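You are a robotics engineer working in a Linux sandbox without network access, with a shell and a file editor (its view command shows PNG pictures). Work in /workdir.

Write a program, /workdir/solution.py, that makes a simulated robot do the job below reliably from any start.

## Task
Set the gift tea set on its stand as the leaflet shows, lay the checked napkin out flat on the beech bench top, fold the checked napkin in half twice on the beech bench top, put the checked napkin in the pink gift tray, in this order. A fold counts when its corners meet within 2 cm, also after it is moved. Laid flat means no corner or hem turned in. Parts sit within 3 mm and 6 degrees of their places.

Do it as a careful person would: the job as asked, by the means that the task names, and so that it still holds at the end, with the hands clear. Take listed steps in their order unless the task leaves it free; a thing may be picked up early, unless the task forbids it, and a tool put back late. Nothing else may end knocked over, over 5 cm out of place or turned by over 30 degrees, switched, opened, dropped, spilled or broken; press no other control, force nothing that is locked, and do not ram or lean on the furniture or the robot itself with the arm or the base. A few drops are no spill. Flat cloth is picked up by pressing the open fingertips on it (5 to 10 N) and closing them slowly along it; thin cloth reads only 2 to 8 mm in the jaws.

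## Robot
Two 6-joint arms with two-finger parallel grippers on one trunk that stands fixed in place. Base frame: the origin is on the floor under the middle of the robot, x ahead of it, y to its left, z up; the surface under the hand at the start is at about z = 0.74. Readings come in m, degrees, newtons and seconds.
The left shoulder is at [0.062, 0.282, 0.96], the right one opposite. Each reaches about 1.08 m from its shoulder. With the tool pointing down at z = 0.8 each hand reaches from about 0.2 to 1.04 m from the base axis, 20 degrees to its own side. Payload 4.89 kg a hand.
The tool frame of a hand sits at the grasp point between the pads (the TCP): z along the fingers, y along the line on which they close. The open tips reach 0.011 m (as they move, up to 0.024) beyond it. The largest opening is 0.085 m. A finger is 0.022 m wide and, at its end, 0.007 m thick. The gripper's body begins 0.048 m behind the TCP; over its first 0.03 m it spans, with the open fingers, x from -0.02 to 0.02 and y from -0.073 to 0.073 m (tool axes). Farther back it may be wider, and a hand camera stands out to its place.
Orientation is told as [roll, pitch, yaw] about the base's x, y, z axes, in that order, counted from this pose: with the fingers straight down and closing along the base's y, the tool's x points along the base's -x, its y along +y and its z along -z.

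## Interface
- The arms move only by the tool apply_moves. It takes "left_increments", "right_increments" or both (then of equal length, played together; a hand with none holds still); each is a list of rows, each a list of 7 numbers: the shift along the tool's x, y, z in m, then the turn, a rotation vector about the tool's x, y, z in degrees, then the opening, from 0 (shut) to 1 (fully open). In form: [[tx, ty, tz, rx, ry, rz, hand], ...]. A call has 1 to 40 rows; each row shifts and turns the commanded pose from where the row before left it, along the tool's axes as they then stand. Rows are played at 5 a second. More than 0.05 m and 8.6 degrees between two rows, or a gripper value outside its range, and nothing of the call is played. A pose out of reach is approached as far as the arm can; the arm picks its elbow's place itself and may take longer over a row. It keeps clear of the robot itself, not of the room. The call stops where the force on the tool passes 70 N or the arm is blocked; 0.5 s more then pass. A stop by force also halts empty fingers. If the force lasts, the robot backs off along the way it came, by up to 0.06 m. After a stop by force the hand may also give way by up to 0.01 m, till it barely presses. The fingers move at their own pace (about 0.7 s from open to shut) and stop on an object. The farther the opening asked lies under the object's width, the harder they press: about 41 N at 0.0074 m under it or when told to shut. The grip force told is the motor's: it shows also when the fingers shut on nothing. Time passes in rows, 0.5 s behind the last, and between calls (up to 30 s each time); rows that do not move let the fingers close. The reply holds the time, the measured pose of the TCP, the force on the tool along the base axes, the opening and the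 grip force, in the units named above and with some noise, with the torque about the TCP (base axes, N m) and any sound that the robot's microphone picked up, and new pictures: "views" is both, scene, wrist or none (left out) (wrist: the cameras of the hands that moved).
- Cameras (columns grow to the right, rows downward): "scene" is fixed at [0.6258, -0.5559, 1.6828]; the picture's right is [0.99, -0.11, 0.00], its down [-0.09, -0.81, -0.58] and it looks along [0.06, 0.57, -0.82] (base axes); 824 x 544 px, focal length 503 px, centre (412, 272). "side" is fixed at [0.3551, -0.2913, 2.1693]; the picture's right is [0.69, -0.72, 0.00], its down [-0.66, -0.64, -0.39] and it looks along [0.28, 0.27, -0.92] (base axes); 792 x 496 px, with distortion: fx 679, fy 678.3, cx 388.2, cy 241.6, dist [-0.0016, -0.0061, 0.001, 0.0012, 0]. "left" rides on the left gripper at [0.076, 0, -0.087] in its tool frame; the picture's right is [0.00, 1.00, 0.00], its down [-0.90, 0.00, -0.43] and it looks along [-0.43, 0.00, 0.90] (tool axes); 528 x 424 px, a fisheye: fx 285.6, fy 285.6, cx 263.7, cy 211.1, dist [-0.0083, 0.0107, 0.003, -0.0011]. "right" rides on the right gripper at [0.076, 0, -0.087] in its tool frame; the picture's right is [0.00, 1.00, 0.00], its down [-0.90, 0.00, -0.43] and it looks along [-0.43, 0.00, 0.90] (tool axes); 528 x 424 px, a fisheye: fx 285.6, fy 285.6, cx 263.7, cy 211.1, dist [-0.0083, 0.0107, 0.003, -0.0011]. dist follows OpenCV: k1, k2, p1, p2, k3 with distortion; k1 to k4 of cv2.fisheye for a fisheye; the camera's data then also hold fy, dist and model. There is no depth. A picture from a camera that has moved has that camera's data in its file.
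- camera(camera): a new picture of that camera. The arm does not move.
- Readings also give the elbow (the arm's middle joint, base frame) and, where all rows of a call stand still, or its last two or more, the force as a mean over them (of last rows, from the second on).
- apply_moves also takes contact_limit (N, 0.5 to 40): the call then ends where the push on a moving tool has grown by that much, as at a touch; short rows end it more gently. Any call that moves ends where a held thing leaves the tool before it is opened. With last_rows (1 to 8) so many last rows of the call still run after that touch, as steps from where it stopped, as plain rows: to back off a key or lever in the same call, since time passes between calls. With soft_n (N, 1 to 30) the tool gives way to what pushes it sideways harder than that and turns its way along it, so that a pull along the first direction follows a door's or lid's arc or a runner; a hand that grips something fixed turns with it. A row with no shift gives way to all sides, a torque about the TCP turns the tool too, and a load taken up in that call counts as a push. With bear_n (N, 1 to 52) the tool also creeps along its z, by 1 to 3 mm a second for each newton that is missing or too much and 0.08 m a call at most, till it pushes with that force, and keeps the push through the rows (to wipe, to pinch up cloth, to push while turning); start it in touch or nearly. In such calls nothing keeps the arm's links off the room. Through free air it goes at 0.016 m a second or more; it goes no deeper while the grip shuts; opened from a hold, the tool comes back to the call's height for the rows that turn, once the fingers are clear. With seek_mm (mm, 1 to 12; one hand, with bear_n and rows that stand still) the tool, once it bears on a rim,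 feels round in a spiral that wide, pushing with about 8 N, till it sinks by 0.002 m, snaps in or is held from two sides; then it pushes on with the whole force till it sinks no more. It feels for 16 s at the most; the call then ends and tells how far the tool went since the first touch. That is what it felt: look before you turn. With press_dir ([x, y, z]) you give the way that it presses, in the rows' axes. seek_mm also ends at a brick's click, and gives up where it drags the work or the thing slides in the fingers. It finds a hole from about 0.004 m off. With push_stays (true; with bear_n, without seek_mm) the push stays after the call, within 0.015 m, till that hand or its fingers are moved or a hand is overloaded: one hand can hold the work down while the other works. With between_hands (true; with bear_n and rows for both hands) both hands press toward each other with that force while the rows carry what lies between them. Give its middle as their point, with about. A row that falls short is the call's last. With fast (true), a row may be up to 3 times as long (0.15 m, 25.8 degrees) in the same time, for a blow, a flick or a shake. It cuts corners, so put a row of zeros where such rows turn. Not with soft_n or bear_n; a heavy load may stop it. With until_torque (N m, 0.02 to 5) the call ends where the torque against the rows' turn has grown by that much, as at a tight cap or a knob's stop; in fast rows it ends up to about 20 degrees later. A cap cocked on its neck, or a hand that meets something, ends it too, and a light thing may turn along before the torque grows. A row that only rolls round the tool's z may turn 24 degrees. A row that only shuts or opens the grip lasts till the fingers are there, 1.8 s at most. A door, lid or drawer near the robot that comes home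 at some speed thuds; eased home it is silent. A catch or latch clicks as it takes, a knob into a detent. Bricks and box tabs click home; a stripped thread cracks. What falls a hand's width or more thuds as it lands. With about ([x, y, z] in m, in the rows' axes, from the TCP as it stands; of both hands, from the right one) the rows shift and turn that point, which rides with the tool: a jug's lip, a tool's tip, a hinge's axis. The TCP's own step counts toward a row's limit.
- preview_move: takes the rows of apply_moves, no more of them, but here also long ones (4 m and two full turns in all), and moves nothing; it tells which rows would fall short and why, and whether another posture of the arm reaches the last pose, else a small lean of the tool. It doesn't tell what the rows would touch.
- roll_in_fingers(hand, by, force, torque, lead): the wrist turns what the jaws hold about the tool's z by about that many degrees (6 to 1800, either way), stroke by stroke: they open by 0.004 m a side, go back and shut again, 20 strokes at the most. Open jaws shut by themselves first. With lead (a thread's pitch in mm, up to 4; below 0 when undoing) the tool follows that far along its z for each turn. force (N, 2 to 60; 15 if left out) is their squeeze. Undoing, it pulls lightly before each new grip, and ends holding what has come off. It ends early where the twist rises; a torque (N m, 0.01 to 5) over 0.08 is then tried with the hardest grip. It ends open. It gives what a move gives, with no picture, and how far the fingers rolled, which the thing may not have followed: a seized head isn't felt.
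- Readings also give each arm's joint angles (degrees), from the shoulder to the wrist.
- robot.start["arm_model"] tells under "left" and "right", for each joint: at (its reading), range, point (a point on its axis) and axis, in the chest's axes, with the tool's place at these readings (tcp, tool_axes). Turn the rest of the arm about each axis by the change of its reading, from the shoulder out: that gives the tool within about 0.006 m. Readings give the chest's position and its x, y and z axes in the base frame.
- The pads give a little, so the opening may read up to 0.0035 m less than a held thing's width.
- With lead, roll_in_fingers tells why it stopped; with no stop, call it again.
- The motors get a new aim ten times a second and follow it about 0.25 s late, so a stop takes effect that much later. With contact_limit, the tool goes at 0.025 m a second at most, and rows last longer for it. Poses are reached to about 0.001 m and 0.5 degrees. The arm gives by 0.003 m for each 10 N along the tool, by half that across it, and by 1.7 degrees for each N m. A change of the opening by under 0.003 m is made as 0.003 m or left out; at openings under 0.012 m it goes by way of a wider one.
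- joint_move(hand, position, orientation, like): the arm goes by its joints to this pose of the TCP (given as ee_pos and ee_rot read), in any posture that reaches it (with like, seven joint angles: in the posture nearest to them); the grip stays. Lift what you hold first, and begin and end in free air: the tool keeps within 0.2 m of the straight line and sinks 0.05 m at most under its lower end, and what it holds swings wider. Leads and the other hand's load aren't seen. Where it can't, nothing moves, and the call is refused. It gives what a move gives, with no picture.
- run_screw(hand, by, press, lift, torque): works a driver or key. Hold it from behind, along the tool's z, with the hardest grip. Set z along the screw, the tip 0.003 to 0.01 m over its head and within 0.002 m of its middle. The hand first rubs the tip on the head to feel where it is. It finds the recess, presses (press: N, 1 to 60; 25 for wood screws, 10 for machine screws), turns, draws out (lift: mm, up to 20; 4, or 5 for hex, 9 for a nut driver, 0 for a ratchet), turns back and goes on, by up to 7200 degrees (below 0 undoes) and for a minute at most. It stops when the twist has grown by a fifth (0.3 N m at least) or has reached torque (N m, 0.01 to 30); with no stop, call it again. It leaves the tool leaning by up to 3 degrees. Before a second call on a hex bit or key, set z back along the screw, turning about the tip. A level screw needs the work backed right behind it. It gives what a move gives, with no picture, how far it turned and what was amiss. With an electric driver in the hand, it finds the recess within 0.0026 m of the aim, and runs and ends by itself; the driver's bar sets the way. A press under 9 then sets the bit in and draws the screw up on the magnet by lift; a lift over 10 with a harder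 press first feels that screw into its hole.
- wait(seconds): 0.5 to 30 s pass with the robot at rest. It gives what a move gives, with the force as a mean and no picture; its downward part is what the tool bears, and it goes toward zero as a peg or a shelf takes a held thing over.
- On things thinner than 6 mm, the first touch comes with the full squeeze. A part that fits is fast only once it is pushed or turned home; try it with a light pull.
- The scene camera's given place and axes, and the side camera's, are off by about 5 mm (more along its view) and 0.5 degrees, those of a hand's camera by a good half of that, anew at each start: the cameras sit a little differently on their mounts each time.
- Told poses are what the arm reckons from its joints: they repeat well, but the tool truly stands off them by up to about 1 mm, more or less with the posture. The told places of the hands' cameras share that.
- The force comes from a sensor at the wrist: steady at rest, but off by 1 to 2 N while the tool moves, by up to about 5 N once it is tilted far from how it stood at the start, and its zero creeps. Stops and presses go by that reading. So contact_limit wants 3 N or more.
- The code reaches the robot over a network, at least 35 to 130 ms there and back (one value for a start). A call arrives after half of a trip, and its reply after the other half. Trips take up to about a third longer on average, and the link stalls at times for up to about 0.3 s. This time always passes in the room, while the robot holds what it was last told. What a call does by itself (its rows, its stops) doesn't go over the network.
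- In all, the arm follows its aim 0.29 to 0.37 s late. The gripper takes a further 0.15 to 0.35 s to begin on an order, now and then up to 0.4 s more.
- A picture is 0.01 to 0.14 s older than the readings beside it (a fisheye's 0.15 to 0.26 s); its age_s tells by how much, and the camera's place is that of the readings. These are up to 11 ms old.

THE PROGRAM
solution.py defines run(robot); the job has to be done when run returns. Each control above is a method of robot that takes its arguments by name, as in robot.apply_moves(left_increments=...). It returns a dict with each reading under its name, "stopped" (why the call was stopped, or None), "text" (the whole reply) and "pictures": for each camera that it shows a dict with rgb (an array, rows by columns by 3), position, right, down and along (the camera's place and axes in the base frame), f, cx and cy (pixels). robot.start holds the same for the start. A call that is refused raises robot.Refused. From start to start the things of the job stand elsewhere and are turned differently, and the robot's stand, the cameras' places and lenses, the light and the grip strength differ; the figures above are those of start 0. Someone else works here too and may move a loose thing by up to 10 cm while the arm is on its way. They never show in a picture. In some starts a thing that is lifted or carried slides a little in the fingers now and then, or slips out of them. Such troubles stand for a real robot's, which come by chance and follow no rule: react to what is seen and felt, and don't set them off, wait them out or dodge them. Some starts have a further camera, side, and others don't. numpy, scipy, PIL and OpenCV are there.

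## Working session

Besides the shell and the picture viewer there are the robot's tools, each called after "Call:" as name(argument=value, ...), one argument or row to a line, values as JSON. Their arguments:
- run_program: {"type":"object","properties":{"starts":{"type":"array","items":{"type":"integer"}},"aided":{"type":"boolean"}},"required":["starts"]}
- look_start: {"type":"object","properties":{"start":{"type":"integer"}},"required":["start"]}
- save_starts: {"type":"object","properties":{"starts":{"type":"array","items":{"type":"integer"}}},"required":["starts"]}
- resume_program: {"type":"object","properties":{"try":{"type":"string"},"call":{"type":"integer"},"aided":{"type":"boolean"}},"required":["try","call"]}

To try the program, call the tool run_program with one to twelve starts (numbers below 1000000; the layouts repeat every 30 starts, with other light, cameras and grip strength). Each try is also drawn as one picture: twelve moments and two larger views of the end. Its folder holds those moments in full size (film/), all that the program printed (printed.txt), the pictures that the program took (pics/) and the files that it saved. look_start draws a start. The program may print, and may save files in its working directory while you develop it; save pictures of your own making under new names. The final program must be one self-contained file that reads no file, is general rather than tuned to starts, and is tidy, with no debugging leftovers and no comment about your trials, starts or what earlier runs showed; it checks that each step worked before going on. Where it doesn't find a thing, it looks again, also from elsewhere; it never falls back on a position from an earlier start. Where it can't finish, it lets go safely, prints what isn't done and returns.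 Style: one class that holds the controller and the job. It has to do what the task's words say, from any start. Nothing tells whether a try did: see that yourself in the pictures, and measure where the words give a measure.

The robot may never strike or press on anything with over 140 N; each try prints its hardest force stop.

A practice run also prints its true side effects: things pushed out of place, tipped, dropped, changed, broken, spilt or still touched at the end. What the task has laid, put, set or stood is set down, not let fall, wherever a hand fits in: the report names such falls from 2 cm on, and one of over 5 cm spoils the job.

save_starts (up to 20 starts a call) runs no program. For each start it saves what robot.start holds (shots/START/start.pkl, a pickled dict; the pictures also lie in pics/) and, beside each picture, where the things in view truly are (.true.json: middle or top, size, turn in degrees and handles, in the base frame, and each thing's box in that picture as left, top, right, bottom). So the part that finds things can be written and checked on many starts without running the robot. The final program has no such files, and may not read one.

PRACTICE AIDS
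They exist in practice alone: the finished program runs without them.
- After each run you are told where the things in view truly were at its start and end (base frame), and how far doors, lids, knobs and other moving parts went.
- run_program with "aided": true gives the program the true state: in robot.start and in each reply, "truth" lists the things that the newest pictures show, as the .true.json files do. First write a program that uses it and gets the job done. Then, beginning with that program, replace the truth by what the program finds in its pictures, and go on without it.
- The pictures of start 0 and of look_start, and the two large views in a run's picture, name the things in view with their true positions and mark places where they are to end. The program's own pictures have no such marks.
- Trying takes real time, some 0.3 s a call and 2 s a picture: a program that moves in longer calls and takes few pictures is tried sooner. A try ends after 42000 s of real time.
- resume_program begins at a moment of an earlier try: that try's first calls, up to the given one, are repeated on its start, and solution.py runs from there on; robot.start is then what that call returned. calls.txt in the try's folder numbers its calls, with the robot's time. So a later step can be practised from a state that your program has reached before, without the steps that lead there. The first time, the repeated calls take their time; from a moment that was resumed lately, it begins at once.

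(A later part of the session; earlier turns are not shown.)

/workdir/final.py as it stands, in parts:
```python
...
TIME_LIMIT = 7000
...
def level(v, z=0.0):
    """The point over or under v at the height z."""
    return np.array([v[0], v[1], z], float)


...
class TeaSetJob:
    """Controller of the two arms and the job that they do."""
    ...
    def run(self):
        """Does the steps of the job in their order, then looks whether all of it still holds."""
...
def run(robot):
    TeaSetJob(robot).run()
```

```bash
cd /workdir && cp final.py solution.py && cp final.py dev/final_104.py && cp -r src src_104 && mkdir -p /tmp/alone && cp solution.py /tmp/alone/ && cd /tmp/alone && python3 - <<'E'
import solution as S, numpy as np
print('import ok, TIME_LIMIT', S.TIME_LIMIT)
for fails in (False, True):
    k=S.TeaSetJob.__new__(S.TeaSetJob); L=[]
    for n in ('begin_tea','check_tray','set_tea','park','put_down','slide_tray'): setattr(k,n,lambda *a,n=n:L.append(n))
    def pack():
        L.append('pack')
        if fails: raise RuntimeError('test')
    k.pack_napkin=pack; k.heap=np.zeros((1,4)); k.reading={'left_gripper_force':0}; k.leaflet_gap=lambda p:np.ones(len(p))
    k.tray_home,k.tray=(S.level((.557,-.307),S.BENCH),21.),(S.level((.955,-.345),S.BENCH),0.)
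    k.see_napkin=lambda:{'border':np.array([[.55,-.33,.742]]*20)}
    k.run(); print(L)
E
cd /workdir; grep -n -E "self\.log|self\.nap\(|truth|open\(|imwrite|pickle|traceback|self\.tag|self\.frame|TODO|start [0-9]" solution.py; grep -c "^class " solution.py; tail -22 solution.py; cmp solution.py final.py
```

```text
import ok, TIME_LIMIT 7000
['begin_tea', 'pack', 'park', 'slide_tray', 'check_tray', 'set_tea', 'park']
Not done: the napkin is not folded and in the tray (test).
Not done: the tray is not back in its place (the napkin lies in its way).
['begin_tea', 'pack', 'put_down', 'put_down', 'set_tea', 'park']
1
        except Exception as trouble:
            print(f"Not done: {otherwise} ({trouble}).")
            if self.reading["left_gripper_force"] > 8 and self.opening["left"] > 0.1:
                self.let_go_part()
            self.put_down()
        return False

    def run(self):
        """Does the steps of the job in their order, then looks whether all of it still holds."""
        if self.succeeds(self.begin_tea, "the tea set is not on its stand, and the napkin is not folded"):
            packed = self.succeeds(self.pack_napkin, "the napkin is not folded and in the tray")
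            self.succeeds(lambda: self.return_tray(packed), "the tray is not back in its place")
            if packed:
                self.succeeds(self.check_tray, "the napkin no longer lies folded in the tray")
            self.heap = self.heap[:0]
            self.succeeds(self.set_tea, "the tea set is no longer in place on its stand")
        self.succeeds(lambda: self.park(*SIDE), "the hands are not clear of the bench")


def run(robot):
    TeaSetJob(robot).run()
```

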